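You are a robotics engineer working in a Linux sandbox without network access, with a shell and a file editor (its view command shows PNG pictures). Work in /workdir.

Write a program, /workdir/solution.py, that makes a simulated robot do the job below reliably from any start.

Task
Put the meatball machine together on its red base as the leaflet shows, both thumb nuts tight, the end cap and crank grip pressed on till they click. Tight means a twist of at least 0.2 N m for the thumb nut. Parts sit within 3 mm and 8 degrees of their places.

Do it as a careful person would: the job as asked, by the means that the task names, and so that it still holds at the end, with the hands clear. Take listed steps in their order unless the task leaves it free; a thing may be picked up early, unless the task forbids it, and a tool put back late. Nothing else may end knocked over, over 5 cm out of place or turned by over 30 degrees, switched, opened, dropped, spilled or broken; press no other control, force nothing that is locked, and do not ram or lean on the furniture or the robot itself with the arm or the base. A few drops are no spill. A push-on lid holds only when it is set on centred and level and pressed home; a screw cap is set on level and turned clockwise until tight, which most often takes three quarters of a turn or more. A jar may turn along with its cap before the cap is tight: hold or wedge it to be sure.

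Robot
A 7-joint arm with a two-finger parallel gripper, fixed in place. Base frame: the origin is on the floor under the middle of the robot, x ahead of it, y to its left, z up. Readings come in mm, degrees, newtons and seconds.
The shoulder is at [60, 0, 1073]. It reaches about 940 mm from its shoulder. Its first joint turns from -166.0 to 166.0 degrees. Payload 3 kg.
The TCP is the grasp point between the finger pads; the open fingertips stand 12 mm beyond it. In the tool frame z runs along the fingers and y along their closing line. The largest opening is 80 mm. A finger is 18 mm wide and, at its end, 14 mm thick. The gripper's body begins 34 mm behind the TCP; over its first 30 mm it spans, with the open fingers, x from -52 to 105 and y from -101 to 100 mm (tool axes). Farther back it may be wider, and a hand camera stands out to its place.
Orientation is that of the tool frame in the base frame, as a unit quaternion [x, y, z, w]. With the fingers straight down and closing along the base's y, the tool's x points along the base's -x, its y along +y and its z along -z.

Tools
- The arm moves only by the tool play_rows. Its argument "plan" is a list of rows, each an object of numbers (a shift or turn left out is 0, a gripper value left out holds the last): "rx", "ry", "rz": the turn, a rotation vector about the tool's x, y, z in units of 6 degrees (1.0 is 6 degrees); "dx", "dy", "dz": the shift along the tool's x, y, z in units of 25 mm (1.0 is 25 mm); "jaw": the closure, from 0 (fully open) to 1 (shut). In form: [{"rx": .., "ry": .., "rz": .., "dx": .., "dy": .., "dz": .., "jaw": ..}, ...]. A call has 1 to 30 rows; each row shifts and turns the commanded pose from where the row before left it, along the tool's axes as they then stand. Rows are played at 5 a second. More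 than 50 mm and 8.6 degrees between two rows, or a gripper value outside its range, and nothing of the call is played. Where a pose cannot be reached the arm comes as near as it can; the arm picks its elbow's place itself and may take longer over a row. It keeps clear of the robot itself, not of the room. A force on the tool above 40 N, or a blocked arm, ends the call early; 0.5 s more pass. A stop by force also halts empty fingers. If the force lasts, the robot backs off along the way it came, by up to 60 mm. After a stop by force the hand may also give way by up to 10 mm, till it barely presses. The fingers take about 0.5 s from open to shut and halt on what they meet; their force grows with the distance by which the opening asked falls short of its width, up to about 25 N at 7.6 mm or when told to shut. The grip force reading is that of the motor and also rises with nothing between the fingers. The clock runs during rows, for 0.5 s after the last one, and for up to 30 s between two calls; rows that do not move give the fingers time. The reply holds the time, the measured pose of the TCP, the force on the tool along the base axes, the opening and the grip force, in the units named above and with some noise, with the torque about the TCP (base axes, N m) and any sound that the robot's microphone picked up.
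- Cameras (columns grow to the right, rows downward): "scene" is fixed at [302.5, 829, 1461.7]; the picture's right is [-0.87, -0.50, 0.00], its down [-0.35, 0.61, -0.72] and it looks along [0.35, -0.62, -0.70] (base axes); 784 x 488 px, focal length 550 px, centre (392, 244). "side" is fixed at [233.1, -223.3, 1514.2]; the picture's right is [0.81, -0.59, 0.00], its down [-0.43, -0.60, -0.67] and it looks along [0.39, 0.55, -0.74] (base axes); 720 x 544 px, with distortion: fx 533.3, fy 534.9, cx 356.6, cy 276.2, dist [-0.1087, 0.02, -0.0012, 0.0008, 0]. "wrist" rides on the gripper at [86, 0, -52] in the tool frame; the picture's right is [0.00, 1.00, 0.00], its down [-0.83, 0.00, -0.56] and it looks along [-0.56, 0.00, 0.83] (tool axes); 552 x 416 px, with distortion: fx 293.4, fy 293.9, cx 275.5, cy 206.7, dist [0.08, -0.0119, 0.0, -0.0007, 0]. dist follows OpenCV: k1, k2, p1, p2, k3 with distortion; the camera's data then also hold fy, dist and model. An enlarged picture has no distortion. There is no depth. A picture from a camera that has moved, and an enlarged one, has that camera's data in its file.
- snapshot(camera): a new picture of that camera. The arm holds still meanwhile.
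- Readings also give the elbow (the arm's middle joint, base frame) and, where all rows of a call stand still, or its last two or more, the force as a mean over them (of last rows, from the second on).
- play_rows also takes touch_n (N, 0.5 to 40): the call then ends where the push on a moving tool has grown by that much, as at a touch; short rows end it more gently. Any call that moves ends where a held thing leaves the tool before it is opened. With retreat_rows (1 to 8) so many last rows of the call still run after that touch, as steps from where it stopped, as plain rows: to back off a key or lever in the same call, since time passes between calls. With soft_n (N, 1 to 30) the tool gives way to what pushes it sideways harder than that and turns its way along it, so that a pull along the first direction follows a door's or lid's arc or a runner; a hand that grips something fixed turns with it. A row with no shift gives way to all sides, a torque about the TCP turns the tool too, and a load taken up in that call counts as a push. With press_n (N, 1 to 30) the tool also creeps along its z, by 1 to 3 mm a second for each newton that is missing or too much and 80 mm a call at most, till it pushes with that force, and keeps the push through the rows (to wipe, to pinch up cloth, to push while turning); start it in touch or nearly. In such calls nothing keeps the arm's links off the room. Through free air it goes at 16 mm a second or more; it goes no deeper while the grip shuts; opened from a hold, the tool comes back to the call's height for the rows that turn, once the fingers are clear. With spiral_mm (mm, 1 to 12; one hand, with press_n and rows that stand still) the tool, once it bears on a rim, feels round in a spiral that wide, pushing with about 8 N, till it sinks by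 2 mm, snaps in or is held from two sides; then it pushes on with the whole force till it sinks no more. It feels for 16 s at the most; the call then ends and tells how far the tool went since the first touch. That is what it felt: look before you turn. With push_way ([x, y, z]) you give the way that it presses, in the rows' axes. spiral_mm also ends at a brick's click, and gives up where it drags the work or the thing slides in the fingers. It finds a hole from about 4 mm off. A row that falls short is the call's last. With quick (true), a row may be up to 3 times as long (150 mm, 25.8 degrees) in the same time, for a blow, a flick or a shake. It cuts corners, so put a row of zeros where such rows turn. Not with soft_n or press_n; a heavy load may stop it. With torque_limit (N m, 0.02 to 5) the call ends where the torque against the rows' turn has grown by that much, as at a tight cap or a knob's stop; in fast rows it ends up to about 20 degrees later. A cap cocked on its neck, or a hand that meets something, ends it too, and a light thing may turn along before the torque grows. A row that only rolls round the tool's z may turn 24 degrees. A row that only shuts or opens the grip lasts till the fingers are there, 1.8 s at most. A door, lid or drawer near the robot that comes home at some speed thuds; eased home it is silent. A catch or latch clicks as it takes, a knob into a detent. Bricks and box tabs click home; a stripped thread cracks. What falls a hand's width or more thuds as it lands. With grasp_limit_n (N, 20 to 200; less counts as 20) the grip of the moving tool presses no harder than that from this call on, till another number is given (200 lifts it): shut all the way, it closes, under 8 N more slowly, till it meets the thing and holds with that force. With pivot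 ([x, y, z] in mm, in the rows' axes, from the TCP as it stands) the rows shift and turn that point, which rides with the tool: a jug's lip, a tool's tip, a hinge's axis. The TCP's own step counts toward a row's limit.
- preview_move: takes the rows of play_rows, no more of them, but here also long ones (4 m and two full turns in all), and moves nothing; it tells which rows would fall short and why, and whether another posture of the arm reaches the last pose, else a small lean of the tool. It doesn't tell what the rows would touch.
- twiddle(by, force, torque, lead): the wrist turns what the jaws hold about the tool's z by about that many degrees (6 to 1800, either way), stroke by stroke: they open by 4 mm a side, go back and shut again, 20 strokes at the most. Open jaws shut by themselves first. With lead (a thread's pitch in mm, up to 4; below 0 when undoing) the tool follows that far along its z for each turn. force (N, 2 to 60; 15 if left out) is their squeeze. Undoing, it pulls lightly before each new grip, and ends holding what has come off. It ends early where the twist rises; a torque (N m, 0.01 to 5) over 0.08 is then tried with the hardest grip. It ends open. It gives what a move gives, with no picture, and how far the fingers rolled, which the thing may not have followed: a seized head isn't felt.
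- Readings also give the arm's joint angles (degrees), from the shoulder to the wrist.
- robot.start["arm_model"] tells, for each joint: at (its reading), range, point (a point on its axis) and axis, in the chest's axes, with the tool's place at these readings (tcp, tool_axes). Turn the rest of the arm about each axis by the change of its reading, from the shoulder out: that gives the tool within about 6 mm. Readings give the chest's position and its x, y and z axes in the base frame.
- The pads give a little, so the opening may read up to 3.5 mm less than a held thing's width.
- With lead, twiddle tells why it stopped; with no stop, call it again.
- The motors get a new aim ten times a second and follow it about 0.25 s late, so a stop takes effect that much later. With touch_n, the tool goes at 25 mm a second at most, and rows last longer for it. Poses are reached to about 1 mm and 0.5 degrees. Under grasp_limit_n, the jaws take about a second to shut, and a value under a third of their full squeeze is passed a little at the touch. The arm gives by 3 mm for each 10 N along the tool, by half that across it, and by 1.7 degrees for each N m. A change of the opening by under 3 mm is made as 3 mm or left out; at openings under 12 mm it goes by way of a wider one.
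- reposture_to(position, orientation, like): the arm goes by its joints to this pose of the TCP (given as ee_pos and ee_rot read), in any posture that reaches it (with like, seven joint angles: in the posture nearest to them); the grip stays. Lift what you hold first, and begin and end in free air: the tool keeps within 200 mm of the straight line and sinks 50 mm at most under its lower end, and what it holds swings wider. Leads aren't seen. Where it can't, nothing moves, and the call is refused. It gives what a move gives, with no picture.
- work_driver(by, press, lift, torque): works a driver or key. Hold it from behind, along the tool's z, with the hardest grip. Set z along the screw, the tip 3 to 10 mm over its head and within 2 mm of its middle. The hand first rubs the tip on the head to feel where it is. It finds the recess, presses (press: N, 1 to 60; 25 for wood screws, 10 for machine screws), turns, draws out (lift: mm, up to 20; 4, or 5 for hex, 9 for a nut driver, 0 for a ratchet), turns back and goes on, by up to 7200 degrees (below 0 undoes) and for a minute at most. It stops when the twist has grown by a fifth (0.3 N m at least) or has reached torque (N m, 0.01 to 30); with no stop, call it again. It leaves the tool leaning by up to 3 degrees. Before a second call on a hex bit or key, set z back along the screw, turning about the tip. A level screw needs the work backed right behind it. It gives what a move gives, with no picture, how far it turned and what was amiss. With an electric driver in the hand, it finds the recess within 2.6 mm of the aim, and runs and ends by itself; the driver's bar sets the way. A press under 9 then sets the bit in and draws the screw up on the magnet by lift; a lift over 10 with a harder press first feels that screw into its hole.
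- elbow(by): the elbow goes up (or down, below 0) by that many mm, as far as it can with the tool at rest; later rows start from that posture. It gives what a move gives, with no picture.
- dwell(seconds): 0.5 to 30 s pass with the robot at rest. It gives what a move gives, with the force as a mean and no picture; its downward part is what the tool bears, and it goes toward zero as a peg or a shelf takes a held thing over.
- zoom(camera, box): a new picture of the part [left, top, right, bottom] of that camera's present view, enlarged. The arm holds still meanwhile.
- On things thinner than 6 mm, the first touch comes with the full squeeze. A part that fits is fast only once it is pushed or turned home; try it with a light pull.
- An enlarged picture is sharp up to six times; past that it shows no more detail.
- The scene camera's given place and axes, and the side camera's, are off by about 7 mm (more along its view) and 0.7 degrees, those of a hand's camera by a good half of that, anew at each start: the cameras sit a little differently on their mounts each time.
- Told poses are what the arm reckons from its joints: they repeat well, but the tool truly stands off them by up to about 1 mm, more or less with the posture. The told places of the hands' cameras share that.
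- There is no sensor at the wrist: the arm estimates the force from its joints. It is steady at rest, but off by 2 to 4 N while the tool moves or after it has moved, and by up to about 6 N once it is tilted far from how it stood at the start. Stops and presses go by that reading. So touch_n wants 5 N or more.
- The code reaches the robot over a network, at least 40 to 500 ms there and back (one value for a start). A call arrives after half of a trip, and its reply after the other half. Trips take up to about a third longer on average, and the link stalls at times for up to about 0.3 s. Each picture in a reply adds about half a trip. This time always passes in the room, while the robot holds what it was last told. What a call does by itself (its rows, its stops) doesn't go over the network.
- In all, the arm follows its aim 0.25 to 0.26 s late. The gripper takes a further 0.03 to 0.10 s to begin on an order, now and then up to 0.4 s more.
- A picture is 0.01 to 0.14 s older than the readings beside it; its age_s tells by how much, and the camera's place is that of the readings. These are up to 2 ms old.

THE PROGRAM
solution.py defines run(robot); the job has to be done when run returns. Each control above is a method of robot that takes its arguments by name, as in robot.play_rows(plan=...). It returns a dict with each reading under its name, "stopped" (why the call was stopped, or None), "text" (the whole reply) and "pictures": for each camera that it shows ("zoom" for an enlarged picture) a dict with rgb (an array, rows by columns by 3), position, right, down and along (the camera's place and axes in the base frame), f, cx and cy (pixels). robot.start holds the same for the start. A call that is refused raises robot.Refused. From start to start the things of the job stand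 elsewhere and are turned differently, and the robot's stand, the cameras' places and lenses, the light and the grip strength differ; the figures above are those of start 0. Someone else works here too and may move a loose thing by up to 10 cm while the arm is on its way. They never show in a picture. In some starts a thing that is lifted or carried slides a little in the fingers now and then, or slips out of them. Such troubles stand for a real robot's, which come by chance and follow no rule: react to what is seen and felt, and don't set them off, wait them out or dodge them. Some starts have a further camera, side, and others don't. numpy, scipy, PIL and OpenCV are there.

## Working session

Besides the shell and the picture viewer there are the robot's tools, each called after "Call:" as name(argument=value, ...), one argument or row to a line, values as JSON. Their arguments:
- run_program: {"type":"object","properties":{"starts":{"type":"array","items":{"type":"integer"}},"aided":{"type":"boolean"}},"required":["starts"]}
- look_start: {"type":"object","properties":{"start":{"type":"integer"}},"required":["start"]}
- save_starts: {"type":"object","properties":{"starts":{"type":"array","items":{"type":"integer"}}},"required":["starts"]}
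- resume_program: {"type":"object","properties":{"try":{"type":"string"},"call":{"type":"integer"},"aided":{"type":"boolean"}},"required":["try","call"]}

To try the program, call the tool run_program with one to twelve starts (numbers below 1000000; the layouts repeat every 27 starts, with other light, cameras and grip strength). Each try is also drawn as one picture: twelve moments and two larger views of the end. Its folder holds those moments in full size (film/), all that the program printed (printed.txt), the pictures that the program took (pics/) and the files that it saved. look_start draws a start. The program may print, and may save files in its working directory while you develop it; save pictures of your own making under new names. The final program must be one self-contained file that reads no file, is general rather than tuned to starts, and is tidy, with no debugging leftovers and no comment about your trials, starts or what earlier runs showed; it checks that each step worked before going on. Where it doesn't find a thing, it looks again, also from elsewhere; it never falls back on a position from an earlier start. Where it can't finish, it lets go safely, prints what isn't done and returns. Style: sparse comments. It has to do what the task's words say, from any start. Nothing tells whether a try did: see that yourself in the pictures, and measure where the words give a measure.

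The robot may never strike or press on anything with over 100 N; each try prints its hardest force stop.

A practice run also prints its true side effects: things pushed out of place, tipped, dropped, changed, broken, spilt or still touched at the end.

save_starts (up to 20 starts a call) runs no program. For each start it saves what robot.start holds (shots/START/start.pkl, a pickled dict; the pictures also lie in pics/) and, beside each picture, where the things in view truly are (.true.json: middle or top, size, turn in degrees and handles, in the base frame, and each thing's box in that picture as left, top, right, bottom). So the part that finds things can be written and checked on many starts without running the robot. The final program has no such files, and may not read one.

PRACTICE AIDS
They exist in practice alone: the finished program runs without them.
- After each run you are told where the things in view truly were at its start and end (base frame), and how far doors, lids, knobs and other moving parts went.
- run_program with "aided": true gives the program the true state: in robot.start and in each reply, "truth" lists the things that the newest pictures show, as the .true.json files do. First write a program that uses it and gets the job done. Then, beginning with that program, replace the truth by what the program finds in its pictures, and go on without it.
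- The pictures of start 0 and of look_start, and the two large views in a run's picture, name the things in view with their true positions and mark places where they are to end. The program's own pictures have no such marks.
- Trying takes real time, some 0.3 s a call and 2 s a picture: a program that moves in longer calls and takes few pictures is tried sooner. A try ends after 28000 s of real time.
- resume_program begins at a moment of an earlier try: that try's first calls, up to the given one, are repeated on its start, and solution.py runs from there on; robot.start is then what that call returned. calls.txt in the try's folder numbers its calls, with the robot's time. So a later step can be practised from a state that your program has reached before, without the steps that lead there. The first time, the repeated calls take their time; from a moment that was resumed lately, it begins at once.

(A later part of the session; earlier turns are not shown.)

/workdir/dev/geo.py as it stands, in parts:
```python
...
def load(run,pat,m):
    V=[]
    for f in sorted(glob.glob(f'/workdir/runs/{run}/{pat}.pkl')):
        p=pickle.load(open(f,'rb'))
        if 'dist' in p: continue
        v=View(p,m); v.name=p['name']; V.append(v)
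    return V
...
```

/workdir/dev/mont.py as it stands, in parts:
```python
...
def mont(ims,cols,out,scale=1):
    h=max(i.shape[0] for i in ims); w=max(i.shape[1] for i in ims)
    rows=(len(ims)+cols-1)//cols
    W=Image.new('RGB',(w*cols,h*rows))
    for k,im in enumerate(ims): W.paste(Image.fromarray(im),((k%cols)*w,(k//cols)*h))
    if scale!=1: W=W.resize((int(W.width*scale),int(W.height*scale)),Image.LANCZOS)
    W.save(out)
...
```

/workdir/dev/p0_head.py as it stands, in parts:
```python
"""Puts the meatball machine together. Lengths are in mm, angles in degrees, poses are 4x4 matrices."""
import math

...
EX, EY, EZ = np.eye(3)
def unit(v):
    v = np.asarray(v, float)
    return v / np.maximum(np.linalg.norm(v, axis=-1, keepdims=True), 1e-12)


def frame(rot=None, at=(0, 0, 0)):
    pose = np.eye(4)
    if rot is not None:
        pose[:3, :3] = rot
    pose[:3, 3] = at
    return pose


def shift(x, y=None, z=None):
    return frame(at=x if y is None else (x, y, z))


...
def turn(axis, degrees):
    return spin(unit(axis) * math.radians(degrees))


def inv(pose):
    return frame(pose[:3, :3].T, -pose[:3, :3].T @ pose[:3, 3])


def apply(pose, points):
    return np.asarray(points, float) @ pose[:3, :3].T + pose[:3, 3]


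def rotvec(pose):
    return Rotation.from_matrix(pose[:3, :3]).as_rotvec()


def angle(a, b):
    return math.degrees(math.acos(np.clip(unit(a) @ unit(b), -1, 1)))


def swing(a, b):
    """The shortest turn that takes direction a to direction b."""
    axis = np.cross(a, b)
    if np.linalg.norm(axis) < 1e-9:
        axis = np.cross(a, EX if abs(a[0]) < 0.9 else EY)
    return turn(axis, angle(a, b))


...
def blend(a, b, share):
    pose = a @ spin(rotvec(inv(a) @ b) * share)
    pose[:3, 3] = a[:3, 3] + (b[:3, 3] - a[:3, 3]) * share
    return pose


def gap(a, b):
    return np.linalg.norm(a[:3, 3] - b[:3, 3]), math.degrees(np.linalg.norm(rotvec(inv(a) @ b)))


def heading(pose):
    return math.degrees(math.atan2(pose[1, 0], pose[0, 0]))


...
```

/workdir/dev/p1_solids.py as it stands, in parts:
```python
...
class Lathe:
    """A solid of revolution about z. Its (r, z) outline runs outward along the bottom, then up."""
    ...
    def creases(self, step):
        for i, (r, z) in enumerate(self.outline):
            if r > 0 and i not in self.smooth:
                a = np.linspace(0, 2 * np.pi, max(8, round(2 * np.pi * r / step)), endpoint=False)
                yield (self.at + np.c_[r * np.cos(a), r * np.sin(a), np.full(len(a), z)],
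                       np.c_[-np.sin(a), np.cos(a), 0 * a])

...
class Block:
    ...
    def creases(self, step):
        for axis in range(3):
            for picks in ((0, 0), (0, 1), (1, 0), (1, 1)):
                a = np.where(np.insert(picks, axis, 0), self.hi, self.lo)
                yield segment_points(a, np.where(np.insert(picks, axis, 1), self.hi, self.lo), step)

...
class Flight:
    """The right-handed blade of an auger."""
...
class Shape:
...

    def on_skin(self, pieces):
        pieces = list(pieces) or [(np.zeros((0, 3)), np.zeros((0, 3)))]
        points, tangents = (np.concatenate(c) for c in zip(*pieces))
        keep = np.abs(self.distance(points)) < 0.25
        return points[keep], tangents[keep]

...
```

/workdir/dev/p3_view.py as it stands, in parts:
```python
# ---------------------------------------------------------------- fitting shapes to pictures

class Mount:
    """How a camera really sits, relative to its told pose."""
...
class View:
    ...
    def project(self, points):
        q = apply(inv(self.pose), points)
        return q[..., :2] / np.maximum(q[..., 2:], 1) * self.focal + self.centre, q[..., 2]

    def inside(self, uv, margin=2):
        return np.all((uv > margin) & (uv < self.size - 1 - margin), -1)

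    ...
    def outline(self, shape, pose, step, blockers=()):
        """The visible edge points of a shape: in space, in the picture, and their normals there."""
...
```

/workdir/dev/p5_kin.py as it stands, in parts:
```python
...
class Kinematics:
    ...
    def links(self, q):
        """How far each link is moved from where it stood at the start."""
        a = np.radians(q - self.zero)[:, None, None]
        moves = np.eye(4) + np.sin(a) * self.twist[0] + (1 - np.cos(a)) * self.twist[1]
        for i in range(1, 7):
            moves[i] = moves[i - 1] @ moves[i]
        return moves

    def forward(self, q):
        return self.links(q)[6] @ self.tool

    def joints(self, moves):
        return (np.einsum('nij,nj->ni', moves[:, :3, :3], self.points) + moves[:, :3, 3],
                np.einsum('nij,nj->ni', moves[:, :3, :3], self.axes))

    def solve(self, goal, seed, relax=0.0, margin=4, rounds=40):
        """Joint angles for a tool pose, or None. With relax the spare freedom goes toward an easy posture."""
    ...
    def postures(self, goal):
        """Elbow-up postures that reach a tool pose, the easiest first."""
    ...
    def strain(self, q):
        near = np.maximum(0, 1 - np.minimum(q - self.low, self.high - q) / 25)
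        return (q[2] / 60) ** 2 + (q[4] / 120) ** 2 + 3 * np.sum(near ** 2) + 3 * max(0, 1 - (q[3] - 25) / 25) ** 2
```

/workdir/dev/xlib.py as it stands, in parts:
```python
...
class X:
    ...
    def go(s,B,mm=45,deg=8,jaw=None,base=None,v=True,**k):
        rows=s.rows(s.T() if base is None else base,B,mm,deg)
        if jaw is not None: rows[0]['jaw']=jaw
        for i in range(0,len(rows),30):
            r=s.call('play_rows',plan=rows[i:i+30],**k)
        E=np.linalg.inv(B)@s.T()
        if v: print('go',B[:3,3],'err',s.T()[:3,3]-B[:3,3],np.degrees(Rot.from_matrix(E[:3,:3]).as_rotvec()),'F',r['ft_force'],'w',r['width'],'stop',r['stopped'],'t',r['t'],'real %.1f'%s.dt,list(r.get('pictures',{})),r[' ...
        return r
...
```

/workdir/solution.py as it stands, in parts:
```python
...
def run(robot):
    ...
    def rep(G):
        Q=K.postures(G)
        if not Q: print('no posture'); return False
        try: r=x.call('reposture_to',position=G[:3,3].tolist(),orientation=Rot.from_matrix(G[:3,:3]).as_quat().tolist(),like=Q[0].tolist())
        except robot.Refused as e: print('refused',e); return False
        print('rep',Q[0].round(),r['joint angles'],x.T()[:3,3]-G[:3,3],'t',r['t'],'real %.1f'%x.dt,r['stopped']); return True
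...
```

View /tmp/m0.png

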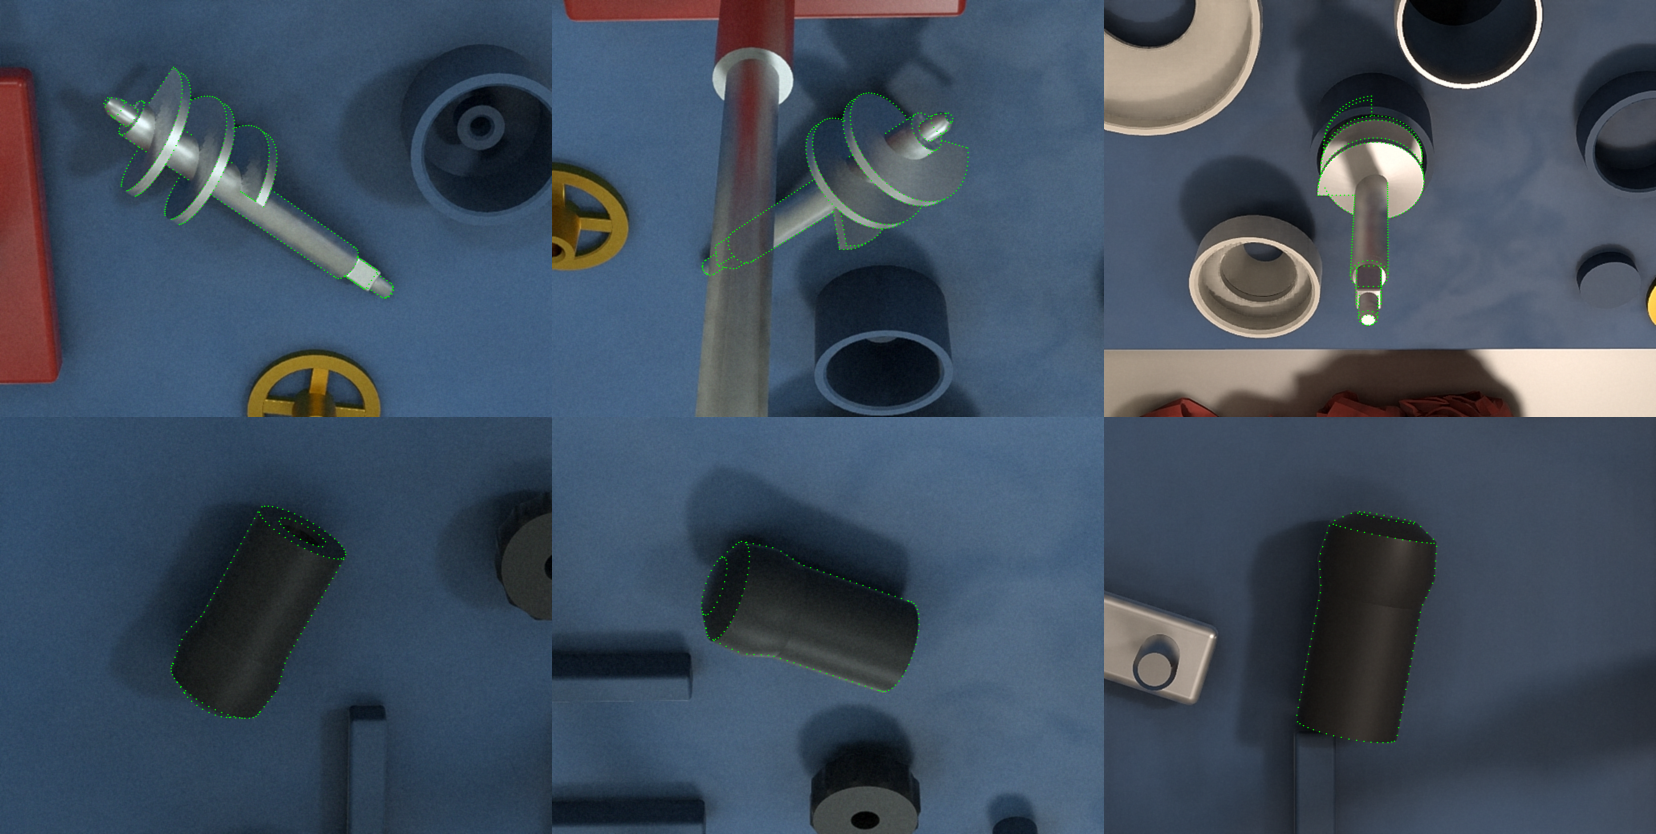

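```bash
cd /workdir; python3 - <<'E'
s=open('dev/p1_solids.py').read()
s=s.replace('''    def on_skin(self, pieces):''','''    def nearest(self, points, cap):
        """The least distance of some points from the solids, up to a cap."""
        points = points[np.all((points > self.lo - cap) & (points < self.hi + cap), 1)]
        if self.holes:
            return self.distance(points).min(initial=cap)
        for solid in self.solids:
            near = points[np.all((points > solid.lo - cap) & (points < solid.hi + cap), 1)]
            if len(near):
                cap = min(cap, solid.distance(near).min())
        return cap

    def normals(self, points):
        return unit(np.stack([self.distance(points + e) - self.distance(points - e) for e in 0.3 * np.eye(3)], -1))

    def skin(self, step=3.0):
        """Points all over the surface."""
        if ('skin', step) not in self.cache:
            grids = [np.stack(np.meshgrid(*(np.linspace(a - 0.4, b + 0.4, int((b - a) / step) + 2)
                                            for a, b in zip(s.lo, s.hi))), -1).reshape(-1, 3) for s in self.solids]
            points = np.concatenate([g[np.abs(s.distance(g)) < 0.6 * step] for g, s in zip(grids, self.solids)])
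            points -= self.normals(points) * self.distance(points)[:, None]
            self.cache['skin', step] = points[np.abs(self.distance(points)) < 0.3]
        return self.cache['skin', step]

    def on_skin(self, pieces):''')
open('dev/p1_solids.py','w').write(s)
E
cat > dev/p2_parts.py <<'E'
# ---------------------------------------------------------------- the kit
# The base's frame: origin under its middle, x toward the right post, y away from the label.

POST = 66
BOARD_HEIGHT = 750
DOWN = frame(np.diag([-1.0, 1, -1]))


def rod(radius, bottom, top, at=(0, 0)):
    return Lathe([(0, bottom), (radius, bottom), (radius, top), (0, top)], at)


def tube(inner, outer, bottom, top, at=(0, 0)):
    return Lathe([(inner, bottom), (outer, bottom), (outer, top), (inner, top)], at)


def plate(half_width, middle, end):
    def hole(radius, x):
        r = radius + 1
        return Lathe([(0, -1), (r, -1), (r, 0), (radius, 1), (radius, 7), (r, 8), (r, 9), (0, 9)], (x, 0))
    return Shape([Block((-80, -half_width, 0), (80, half_width, 8))], [hole(middle, 0), hole(end, POST), hole(end, -POST)])


BASE = Shape([Block((-90, -55, 0), (90, 55, 13.5)),
              Lathe([(27, 13), (31.5, 13), (31.5, 16.5), (28.5, 16.5), (27, 15)]),
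              *(Lathe([(0, 13), (9, 13), (9, 71.6), (6, 71.6), (6, 167), (5, 168), (3, 168), (3, 187.5), (2, 189), (0, 189)],
                      (x, 0)) for x in (POST, -POST))])
BOARD = Shape([Block((-360, -195, -10), (360, 125, 0))])
HOLDERS = Shape([tube(20.5, 24.5, 0, 18, (-230, -145)), tube(20.5, 24.5, 0, 30, (-230, -35)), rod(15, 0, 8, (-310, -145)),
                 rod(5, 0, 14, (160, -65)), Block((166, 15, 0), (174, 55, 8)), Block((216, 15, 0), (224, 55, 8)),
                 *(Block((x - 4, y - w, 0), (x + 4, y + w, 12)) for x in (-45, 45) for y, w in ((-107, 27), (-173, 14)))])

SHAPES = {
    'catch cup': Shape([Lathe([(0, 0), (24.8, 0), (28, 34), (26.9, 34), (23.9, 2), (0, 2)])]),
    'carrier plate': plate(27, 20.6, 6.45),
    'nozzle': Shape([Lathe([(9.4, 0), (12.6, 0), (20, 10.5), (20, 16), (28, 16), (28, 32), (25.9, 32), (24.5, 30.5),
                            (24.5, 20.4), (16.9, 20.4), (16.9, 16)])]),
    'die plate': Shape([tube(18.5, 23.9, 0, 4), Lathe([(3.6, 0), (8, 0), (8, 18), (5, 18), (3.6, 16.6)]),
                        *(Block(lo, hi) for a, b in ((7, 20), (-20, -7))
                          for lo, hi in (((a, -3, 0), (b, 3, 3.9)), ((-3, a, 0), (3, b, 3.9))))]),
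    'barrel': Shape([Lathe([(20.6, 0), (23.9, 0), (23.9, 50.3), (23, 52), (21.4, 52), (20.6, 51)])]),
    'feed spindle': Shape([Lathe([(0, 0), (1.4, 0), (3, 4), (3, 9.2), (6, 9.2), (6, 99), (2.9, 99), (2.9, 119), (2.1, 120),
                                  (0, 120)]), Block((-3.9, -3.9, 99), (3.9, 3.9, 109)), Flight(19.6, 12.7, 17, 2.25, 3.2, 0)]),
    'hopper': Shape([Lathe([(25.4, 0), (27.5, 0), (27.5, 11), (47, 24), (47, 31), (43.9, 31), (43.9, 24.7), (20.6, 10.4),
                            (20.6, 8.5), (24.6, 8.5), (24.6, 1)])]),
    'bridge bar': plate(14, 9, 3.45),
    'bearing bush': Shape([Lathe([(6.4, 0), (8.7, 0), (8.7, 7), (12, 7), (12, 24), (7, 24), (6.4, 23.2)])]),
    'thumb nut': Shape([Lathe([(3.2, 0), (8, 0), (8, 4), (12.3, 4), (12.3, 14), (3.2, 14)])]),
    'crank': Shape([Block((-11, -11, 0), (11, 11, 11.5)), Block((10, -7.5, 1), (73.5, 7.5, 10.3)),
                    Lathe([(0, 10), (3.9, 10), (3.9, 33.3), (3, 34.4), (0, 34.4)], (65, 0))],
                   [Block((-4.6, -4.6, -0.2), (4.6, 4.6, 11.7))]),
    'end cap': Shape([Lathe([(4.3, 0), (9, 0), (9, 13), (6, 16), (0, 16), (0, 11), (3, 11), (3, 1.3)])]),
    'crank grip': Shape([Lathe([(5.4, 0), (10, 0), (10, 26), (11.4, 32), (10.5, 39), (6.1, 42), (0, 42), (0, 25), (4, 25),
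                                (4, 1.4)], smooth=(2, 3))]),
}


E
cat > dev/p6_world.py <<'E'
# ---------------------------------------------------------------- what is where, and what would collide

HAND = Shape([Block((-23, -103, -112), (23, 103, -34)), Block((-32, -60, -112), (32, 60, -62)),
              Block((-53, -18, -86), (-29, 18, -47)), Block((75, -15, -87), (107, 15, -50)),
              Block((20, -6, -100), (80, 6, -65)), Block((-25, -92, -155), (25, 106, -112)), rod(46, -265, -112)])


@functools.cache
def fingers(opening):
    def pair(x, near, far, z0, z1):
        near, far = opening / 2 + near, opening / 2 + far
        return Block((-x, near, z0), (x, far, z1)), Block((-x, -far, z0), (x, -near, z1))
    return Shape([*pair(9, 0, 14.6, -9, 12), *pair(10, 7, 21, -17, -9), *pair(10.5, 11, 27, -34, -17)])


def corners(shape):
    if 'corners' not in shape.cache:
        shape.cache['corners'] = np.array([c for s in shape.solids for c in itertools.product(*zip(s.lo, s.hi))])
    return shape.cache['corners']


class World:
    def __init__(self, base):
        self.base = base
        self.poses = {}
        self.clutter = np.zeros((0, 3))
        self.rim = np.concatenate([p for p, _ in BOARD.solids[0].creases(3) if p[:, 2].min() == 0])

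    def things(self, skip=()):
        fixed = [(BASE, self.base), (HOLDERS, self.base)]
        return fixed + [(shape_of(name), pose) for name, pose in self.poses.items() if name not in skip]

    def cloud(self, skip=()):
        return np.concatenate([apply(pose, shape.skin()) for shape, pose in self.things(skip)]
                              + [apply(self.base, self.rim), self.clutter])

    def height(self, points):
        """How far points are above the board or, beside it, the table."""
        p = apply(inv(self.base), points)
        return p[..., 2] + 10 * np.any((p[..., :2] < BOARD.lo[:2]) | (p[..., :2] > BOARD.hi[:2]), -1)

    def hand_room(self, cloud, tool, opening, cap):
        local = apply(inv(tool), cloud)
        for shape in (fingers(round(opening)), HAND):
            cap = min(shape.nearest(local, cap), self.height(apply(tool, corners(shape))).min())
        return cap

    def part_room(self, cloud, shape, pose, cap):
        return min(shape.nearest(apply(inv(pose), cloud), cap), self.height(apply(pose, shape.skin())).min())

    def arm_room(self, cloud, kinematics, q):
        points, axes = kinematics.joints(kinematics.links(q))
        elbow, wrist, across = points[3], points[5], axes[5]
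        balls = [wrist + (elbow - wrist) * t + across * side
                 for t, sides in ((0, (-65, 0, 65)), (0.2, (-55, 0, 55)), (0.4, (-30, 30)), (0.6, (0,)), (0.8, (0,)), (1, (0,)))
                 for side in sides]
        balls = np.array(balls + [points[6]])
        high = cloud[cloud[:, 2] > balls[:, 2].min() - 110]
        apart = np.linalg.norm(high[::3, None] - balls, axis=2).min(initial=110)
        return min(apart, self.height(balls).min()) - 60


def shape_of(name):
    return SHAPES[name.rstrip('12 ')]


E
cat > dev/p7_arm.py <<'E'
# ---------------------------------------------------------------- moving and looking

class Trouble(Exception):
    """A step didn't go as planned."""


def pose_of(reading):
    return frame(Rotation.from_quat(reading['ee_rot']).as_matrix(), reading['ee_pos'])


class Arm:
    def __init__(self, robot):
        self.robot, self.reading = robot, robot.start
        self.kinematics = Kinematics(robot.start)
        self.aim = self.pose
        self.mount = Mount()
        self.wide = robot.start['pictures']['wrist']
        self.camera = inv(self.pose) @ View(self.wide, self.mount).told
        self.world = None
        self.held = None

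    @property
    def pose(self):
        return pose_of(self.reading)

    @property
    def q(self):
        return np.array(self.reading['joint angles'], float)

    @property
    def width(self):
        return self.reading['width']

    def call(self, control, **arguments):
        try:
            reply = getattr(self.robot, control)(**arguments)
        except self.robot.Refused as refusal:
            raise Trouble(f'{control} was refused: {refusal}') from refusal
        self.reading = {**self.reading, **reply}
        return reply

    def play(self, rows, **options):
        """Plays rows and returns why they were stopped, if they were."""
        for i in range(0, len(rows), 30):
            stopped = self.call('play_rows', plan=rows[i:i + 30], **options)['stopped']
            if stopped:
                self.aim = self.pose
                return stopped
        return None

    def line(self, *goals, step=40, degrees=8, rest=0, **options):
        rows = []
        for goal in goals:
            n = max(1, math.ceil(max(np.array(gap(self.aim, goal)) / (step, degrees))))
            poses = [blend(self.aim, goal, i / n) for i in range(n + 1)]
            for a, b in zip(poses, poses[1:]):
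                move = inv(a) @ b
                values = (*move[:3, 3] / 25, *np.degrees(rotvec(move)) / 6)
                rows.append(dict(zip(('dx', 'dy', 'dz', 'rx', 'ry', 'rz'), map(float, values))))
            self.aim = goal
        return self.play(rows + [{'dz': 0.0}] * rest, **options)

    def jaws(self, opening, **options):
        return self.play([{'jaw': float(np.clip(1 - opening / 80, 0, 1))}], **options)

    def settle(self, goal, tolerance=0.5):
        """In free air: takes up what is left between the measured pose and the goal."""
        for _ in range(3):
            distance, twist = gap(self.pose, goal)
            if distance < tolerance and twist < 0.6 * tolerance:
                break
            self.aim = blend(goal, self.pose, 0.7 if distance < 1.2 else 1)
            self.line(goal)

    def repose(self, q):
        goal = self.kinematics.forward(q)
        reply = self.call('reposture_to', position=goal[:3, 3].tolist(), like=q.tolist(),
                          orientation=Rotation.from_matrix(goal[:3, :3]).as_quat().tolist())
        self.aim = goal
        if reply['stopped'] or gap(self.pose, goal)[0] > 5:
            self.aim = self.pose
            raise Trouble(f"the arm didn't get there: {reply['stopped']}")

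    def room(self, cloud, q, cap):
        tool = self.kinematics.forward(q)
        cap = min(self.world.hand_room(cloud, tool, self.width, cap), self.world.arm_room(cloud, self.kinematics, q) + 10)
        if self.held:
            cap = self.world.part_room(cloud, shape_of(self.held[0]), tool @ self.held[1], cap)
        return cap

    def sweep_is_free(self, cloud, a, b, margin):
        """Checks a move by the joints; only its ends may be nearer to things than the margin."""
        span = max(float(np.abs(b - a) @ (13, 13, 8, 9, 5, 5, 2.5)), 1)
        ends = min(margin, self.room(cloud, a, margin) - 2), min(margin, self.room(cloud, b, margin) - 2)
        done = 0
        while done < span:
            room = self.room(cloud, a + (b - a) * done / span, 50)
            if room < min(margin, ends[0] + 0.1 * done, ends[1] + 0.1 * (span - done)):
                return False
            done += max(8, room)
        return True

    def raised(self, q, lift):
        tool = self.kinematics.forward(q)
        inward = unit((self.kinematics.shoulder - tool[:3, 3]) * (1, 1, 0))
        for lean in (0, 0.3, 0.7):
            up = self.kinematics.solve(shift(lift * (EZ + lean * inward)) @ tool, q)
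            if up is not None and np.abs(up - q).max() < 60:
                return up
        return None

    def travel(self, q):
        """Goes to a posture by the joints, over whatever is in the way."""
        cloud = self.world.cloud(self.held[:1] if self.held else ())
        here, free = self.q, functools.partial(self.sweep_is_free, cloud, margin=22)
        lifts = (0, 60, 130, 220)
        starts, ends = ({lift: self.raised(end, lift) if lift else end for lift in lifts} for end in (here, q))
        for up, down in sorted(itertools.product(lifts, lifts), key=lambda p: sum(p) + 50 * np.count_nonzero(p)):
            a, b = starts[up], ends[down]
            if a is not None and b is not None and free(a, b) and free(here, a) and free(b, q):
                for via in [a] * bool(up) + [b] * bool(down) + [q]:
                    self.repose(via)
                return
        raise Trouble('no free way for the arm')

    def effort(self, q):
        return np.abs((q - self.q) * (1.3, 1.3, 1.3, 1, 1, 1, 1)).max() / 90 + self.kinematics.strain(q)

    def vantage(self, target, directions, distances):
        """The easiest posture from which the hand camera sees the target from one of these directions."""
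        cloud, options = self.world.cloud(), []
        for distance in distances:
            for way, roll in itertools.product(directions, range(0, 360, 40)):
                camera = shift(target + unit(way) * distance) @ swing(EZ, -unit(way)) @ turn(EZ, roll) @ turn(EX, -8)
                tool = camera @ inv(self.camera)
                if angle(tool[:3, 2], -EZ) < 50:
                    options.append((gap(tool, self.pose)[1] / 90 + gap(tool, self.pose)[0] / 600, tool))
            found = []
            for _, tool in sorted(options, key=lambda o: o[0]):
                if self.world.hand_room(cloud, tool, 80, 30) >= 30:
                    found += [q for q in self.kinematics.postures(tool)[:1] if self.room(cloud, q, 30) >= 25]
                if len(found) >= 5:
                    break
            if found:
                return min(found, key=self.effort)
            options = []
        return None

    def window(self, points):
        """The part of the hand camera's present picture that holds these points."""
        p = self.wide
        q = apply(inv(self.pose @ self.camera @ self.mount.fix), points)
        xy = np.clip(q[:, :2] / np.maximum(q[:, 2:], 5), -1.2, 1.2)
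        r2 = np.sum(xy ** 2, 1, keepdims=True)
        k = p.get('dist', (0, 0))
        uv = xy * (1 + k[0] * r2 + k[1] * r2 ** 2) * p['f'] + (p['cx'], p['cy'])
        size = np.array(p['rgb'].shape[1::-1])
        return np.clip(uv.min(0), 0, size), np.clip(uv.max(0), 0, size), size

    def zoom(self, middle, half, size):
        middle = np.clip(middle, half, size - half)
        box = np.r_[middle - half, middle + half]
        return self.call('zoom', camera='wrist', box=[int(round(v)) for v in box])['pictures']['zoom']

    def picture(self, points, tiles=1):
        """An enlarged picture of these points, pieced together from up to tiles x tiles pictures."""
        lo, hi, size = self.window(points)
        half = size * np.clip(np.max((hi - lo) / size) / tiles * (1.06 if tiles > 1 else 1), 1 / 6, 1) / 2
        counts = np.clip(np.ceil((hi - lo) / (1.9 * half)), 1, tiles).astype(int)
        middles = [np.linspace(a + h, b - h, n) if n > 1 else [(a + b) / 2] for a, b, h, n in zip(lo, hi, half, counts)]
        shots = [self.zoom(np.array(m), half, size) for m in itertools.product(*middles)]
        view = View(shots[0] if len(shots) == 1 else stitch(shots), self.mount)
        view.blockers = [(fingers(round(self.width)), self.pose)]
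        return view


def stitch(shots):
    """Joins pictures that were taken from one pose."""
    focal = float(np.median([s['f'] for s in shots]))
    spans = np.array([[(np.array(corner) - (s['cx'], s['cy'])) / s['f'] for corner in ((0, 0), s['rgb'].shape[1::-1])]
                      for s in shots])
    centre = -spans[:, 0].min(0) * focal
    size = tuple(int(v) for v in spans[:, 1].max(0) * focal + centre)
    total, weight = 0, 1e-6
    for s in shots:
        k = focal / s['f']
        warp = np.array([[k, 0, centre[0] - k * s['cx']], [0, k, centre[1] - k * s['cy']]])
        fade = cv2.distanceTransform(np.pad(np.ones(np.array(s['rgb'].shape[:2]) - 4, np.uint8), 2), cv2.DIST_C, 3)
        fade = cv2.warpAffine(np.minimum(fade, 12), warp, size)[..., None]
        total = total + fade * cv2.warpAffine(s['rgb'][..., :3], warp, size, flags=cv2.INTER_CUBIC, borderMode=cv2.BORDER_REPLICATE)
        weight = weight + fade
    rgb = cv2.inpaint((total / weight + 0.5).astype(np.uint8), (weight[..., 0] < 0.01).astype(np.uint8), 1, cv2.INPAINT_NS)
    return {**shots[0], 'rgb': rgb, 'f': focal, 'fy': focal, 'cx': centre[0], 'cy': centre[1]}


E
sed -i 's/^import math$/import functools\nimport itertools\nimport math/' dev/p0_head.py
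cat > dev/p4a_base.py <<'E'
def tints(rgb):
    """How red, how brassy and how blue each pixel is."""
    r, g, b = np.moveaxis(np.log(rgb.astype(np.float32) + 6), -1, 0)
    return r - np.maximum(g, b), np.minimum(r, g) - b, b - r


def find_base(views):
    """A rough pose of the red base, from where the pictures show it and the blue board around it."""
    cell = 5
    x, y = np.meshgrid(np.arange(-700, 1300, cell), np.arange(-1200, 1200, cell))
    grid = np.dstack([x, y, np.full(x.shape, BOARD_HEIGHT + 8)])
    red, blue = np.zeros((2, *x.shape), np.float32)
    for view in views:
        uv, depth = view.project(grid)
        redness, _, blueness = tints(cv2.remap(view.rgb, uv.astype(np.float32), None, cv2.INTER_LINEAR))
        seen = view.inside(uv) & (depth > 50)
        red += seen * (redness > 0.5)
        blue += seen * (blueness > 0.33)
    red, blue = np.sqrt(red), np.sqrt(blue)
    patch = np.dstack(np.meshgrid(*[np.arange(-430, 431, cell)] * 2, [0]))
    best = (0, None)
    for yaw in range(0, 360, 3):
        pose = turn(EZ, yaw)
        p = apply(inv(pose), patch)
        plinth, board = (np.all((p > s.lo)[..., :2] & (p < s.hi)[..., :2], -1).astype(np.float32) for s in (BASE, BOARD))
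        score = (np.maximum(cv2.filter2D(red - blue, -1, plinth / plinth.sum()), 0)
                 * cv2.filter2D(blue, -1, board / board.sum()) * (grid @ pose[:3, 1] > 0))
        at = np.unravel_index(score.argmax(), score.shape)
        if score[at] > best[0]:
            best = score[at], shift(x[at], y[at], BOARD_HEIGHT) @ pose
    return best[1] if best[0] > 0.2 else None


E
cat > dev/lib.py <<'E'
import pickle,glob,sys,time,json,os
for f in sorted(glob.glob('/workdir/dev/p[0-9]*.py')): exec(compile(open(f).read(),f,'exec'))
sys.path.insert(0,'/workdir/dev'); from mont import mont
np.set_printoptions(precision=2,suppress=True,linewidth=170)
def draw(v,items,step=1.5,col=(0,255,0)):
    S=2; im=cv2.resize(v.rgb,None,fx=S,fy=S,interpolation=cv2.INTER_CUBIC)
    for sh,T in items:
        for u in v.outline(sh,T,step)[1]: cv2.circle(im,tuple(np.round((u*S+.5)*4).astype(int).tolist()),4,col,-1,cv2.LINE_AA,2)
    return cv2.resize(im,None,fx=1/S,fy=1/S,interpolation=cv2.INTER_AREA)
def truth(s):
    T={}
    for f in glob.glob(f'/workdir/shots/{s}/pics/*.true.json'):
        for t in json.load(open(f))['things']: T[(t['name'],tuple(t['centre']))]=t
    return list(T.values())
def true_base(s):
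    c=[t for t in truth(s) if t['name']=='carrier plate'][0]
    return shift(c['centre'][0],c['centre'][1],750)@turn(EZ,c['yaw'])@shift(0,107,0)
E
cat > /tmp/b1.py <<'E'
exec(open('/workdir/dev/lib.py').read())
ims=[]
for s in range(14):
    st=pickle.load(open(f'shots/{s}/start.pkl','rb')); t=time.time()
    V=[View(p,Mount()) for p in st['pictures'].values()]
    B=true_base(s)
    for VV in (V,V[:2]):
        b=find_base(VV); print(s,(inv(B)@b)[:3,3],heading(inv(B)@b),'%.1fs'%(time.time()-t),end=' | ')
    print([(t['name'],apply(inv(B),t['centre']).round(),t.get('size'),t.get('top_z')) for t in truth(s) if t['name'] in('machine leaflet','red t-shirt')])
    v=V[0]; im=v.rgb.copy()
    for P in ([[-160,225,-10],[260,225,-10],[260,345,255],[-160,345,255]],[[-550,-250,-10],[550,-250,-10],[550,-265,-10],[-550,-265,-10]]):
        cv2.polylines(im,[v.project(apply(B,P))[0].astype(np.int32)],True,(0,255,0))
    ims.append(im)
mont(ims[:12],4,'/tmp/m0.png',.6)
E
python3 /tmp/b1.py
```

```text
0 [ 0. -5.  0.] -1.4033418597069752e-14 2.1s | 0 [0. 0. 0.] -1.4033418597069752e-14 4.1s | []
1 [ 4.95 11.09  0.  ] -1.7956277467215665e-14 2.1s | 1 [1.41 7.55 0.  ] -1.7956277467215665e-14 4.0s | []
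2 [-0.    0.48  0.  ] -1.7956277467215665e-14 2.1s | 2 [-0.    0.48  0.  ] -1.7956277467215665e-14 4.1s | []
3 [ 4.24 -3.76  0.  ] -1.7956277467215665e-14 2.0s | 3 [18.38 -3.76  0.  ] -1.7956277467215665e-14 4.0s | []
4 [-10.   0.   0.] -1.4033418597069752e-14 2.1s | 4 [-10.   0.   0.] -1.4033418597069752e-14 4.2s | []
5 [ 0. -5.  0.] -1.4033418597069752e-14 2.2s | 5 [ 0. -5.  0.] -1.4033418597069752e-14 4.3s | []
6 [-0.    0.48  0.  ] -1.7956277467215665e-14 2.1s | 6 [-0.    0.48  0.  ] -1.7956277467215665e-14 4.2s | [('red t-shirt', array([-491.,  -33.,   34.]), None, 884.0)]
7 [-12.73   7.55   0.  ] -1.7956277467215665e-14 2.1s | 7 [-5.66 -6.59  0.  ] -1.7956277467215665e-14 4.4s | []
8 [-0.    0.48  0.  ] -1.7956277467215665e-14 2.3s | 8 [-0.    0.48  0.  ] -1.7956277467215665e-14 4.3s | []
9 [0. 5. 0.] -1.4033418597069752e-14 2.1s | 9 [-20.   5.   0.] -1.4033418597069752e-14 4.1s | []
10 [0.   0.48 0.  ] -1.7956277467215665e-14 2.1s | 10 [-3.54 -3.06  0.  ] -1.7956277467215665e-14 4.1s | []
11 [-4.24 -3.76  0.  ] -1.7956277467215665e-14 2.2s | 11 [-4.24 -3.76  0.  ] -1.7956277467215665e-14 4.2s | []
12 [0. 5. 0.] -1.4033418597069752e-14 2.0s | 12 [0. 5. 0.] -1.4033418597069752e-14 4.1s | []
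13 [0.71 8.26 0.  ] -1.7956277467215665e-14 2.2s | 13 [ 4.24 11.79  0.  ] -1.7956277467215665e-14 4.3s | []
```

View /tmp/m0.png

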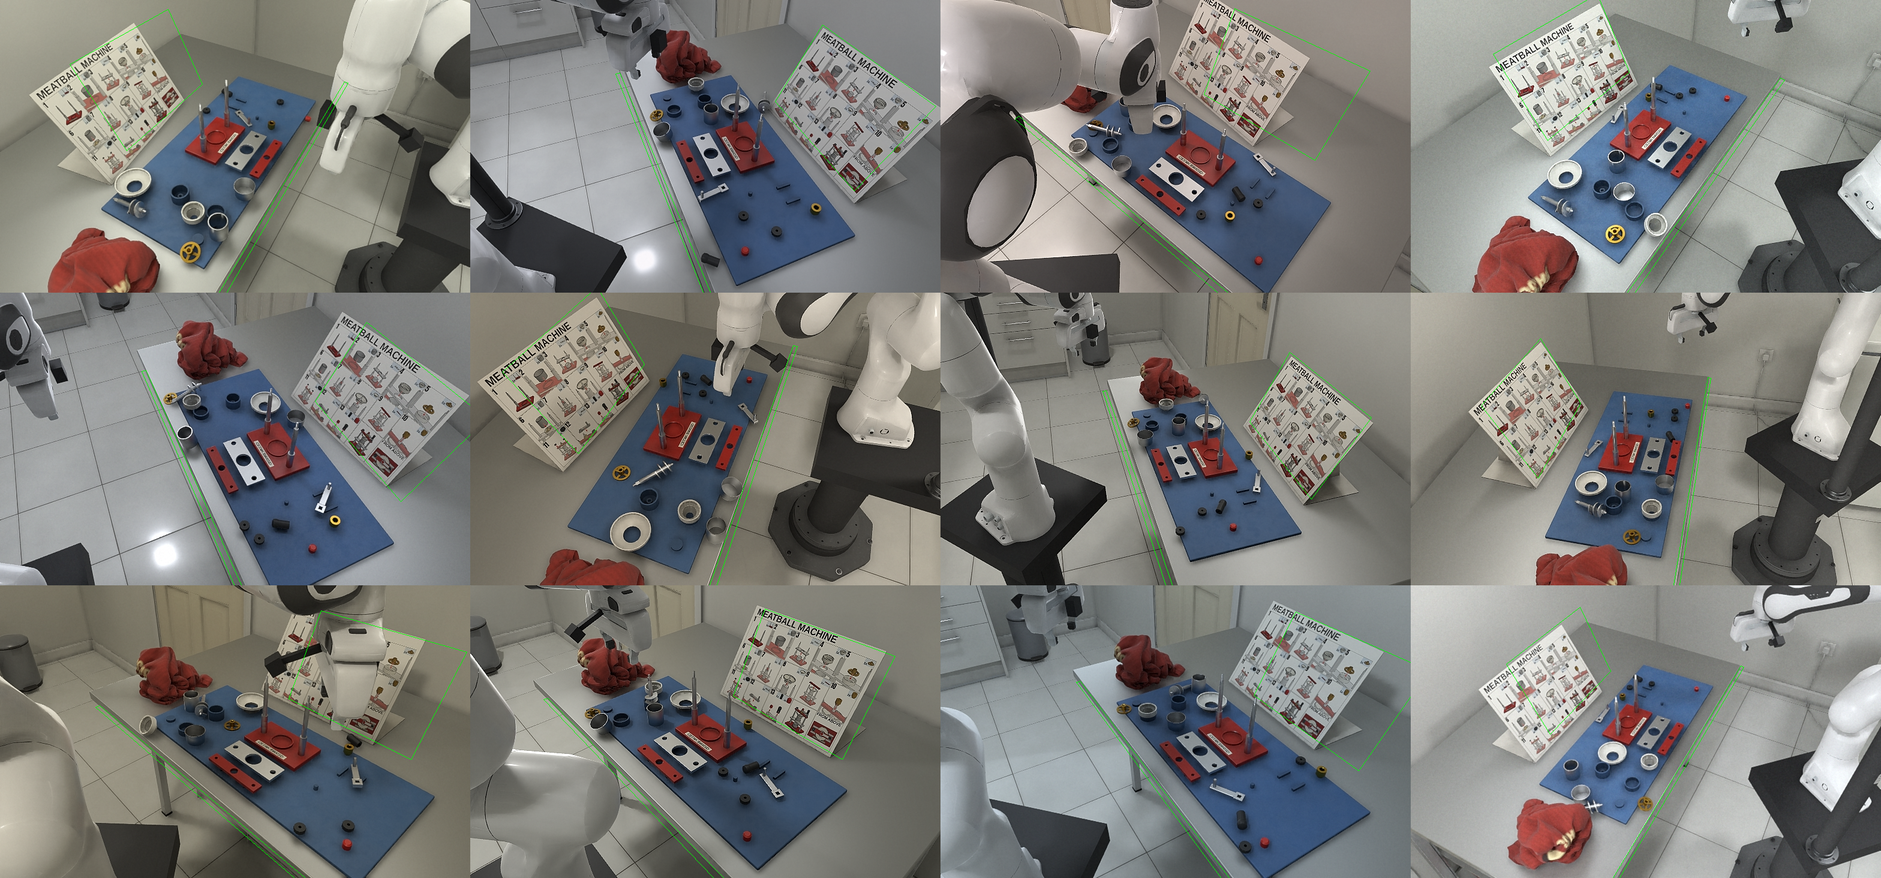

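```bash
cd /workdir; ls; ls dev; wc -l dev/p*.py
```

```text
dev
pics
runs
shots
solution.py
start0
t1.py
t2.py
geo.py
lib.py
mont.py
ortho.py
p0_head.py
p1_solids.py
p2_parts.py
p3_view.py
p4a_base.py
p5_kin.py
p6_world.py
p7_arm.py
shapes0.py
xlib.py
   83 dev/p0_head.py
  177 dev/p1_solids.py
   57 dev/p2_parts.py
   93 dev/p3_view.py
   33 dev/p4a_base.py
   86 dev/p5_kin.py
   66 dev/p6_world.py
  195 dev/p7_arm.py
  790 total
```

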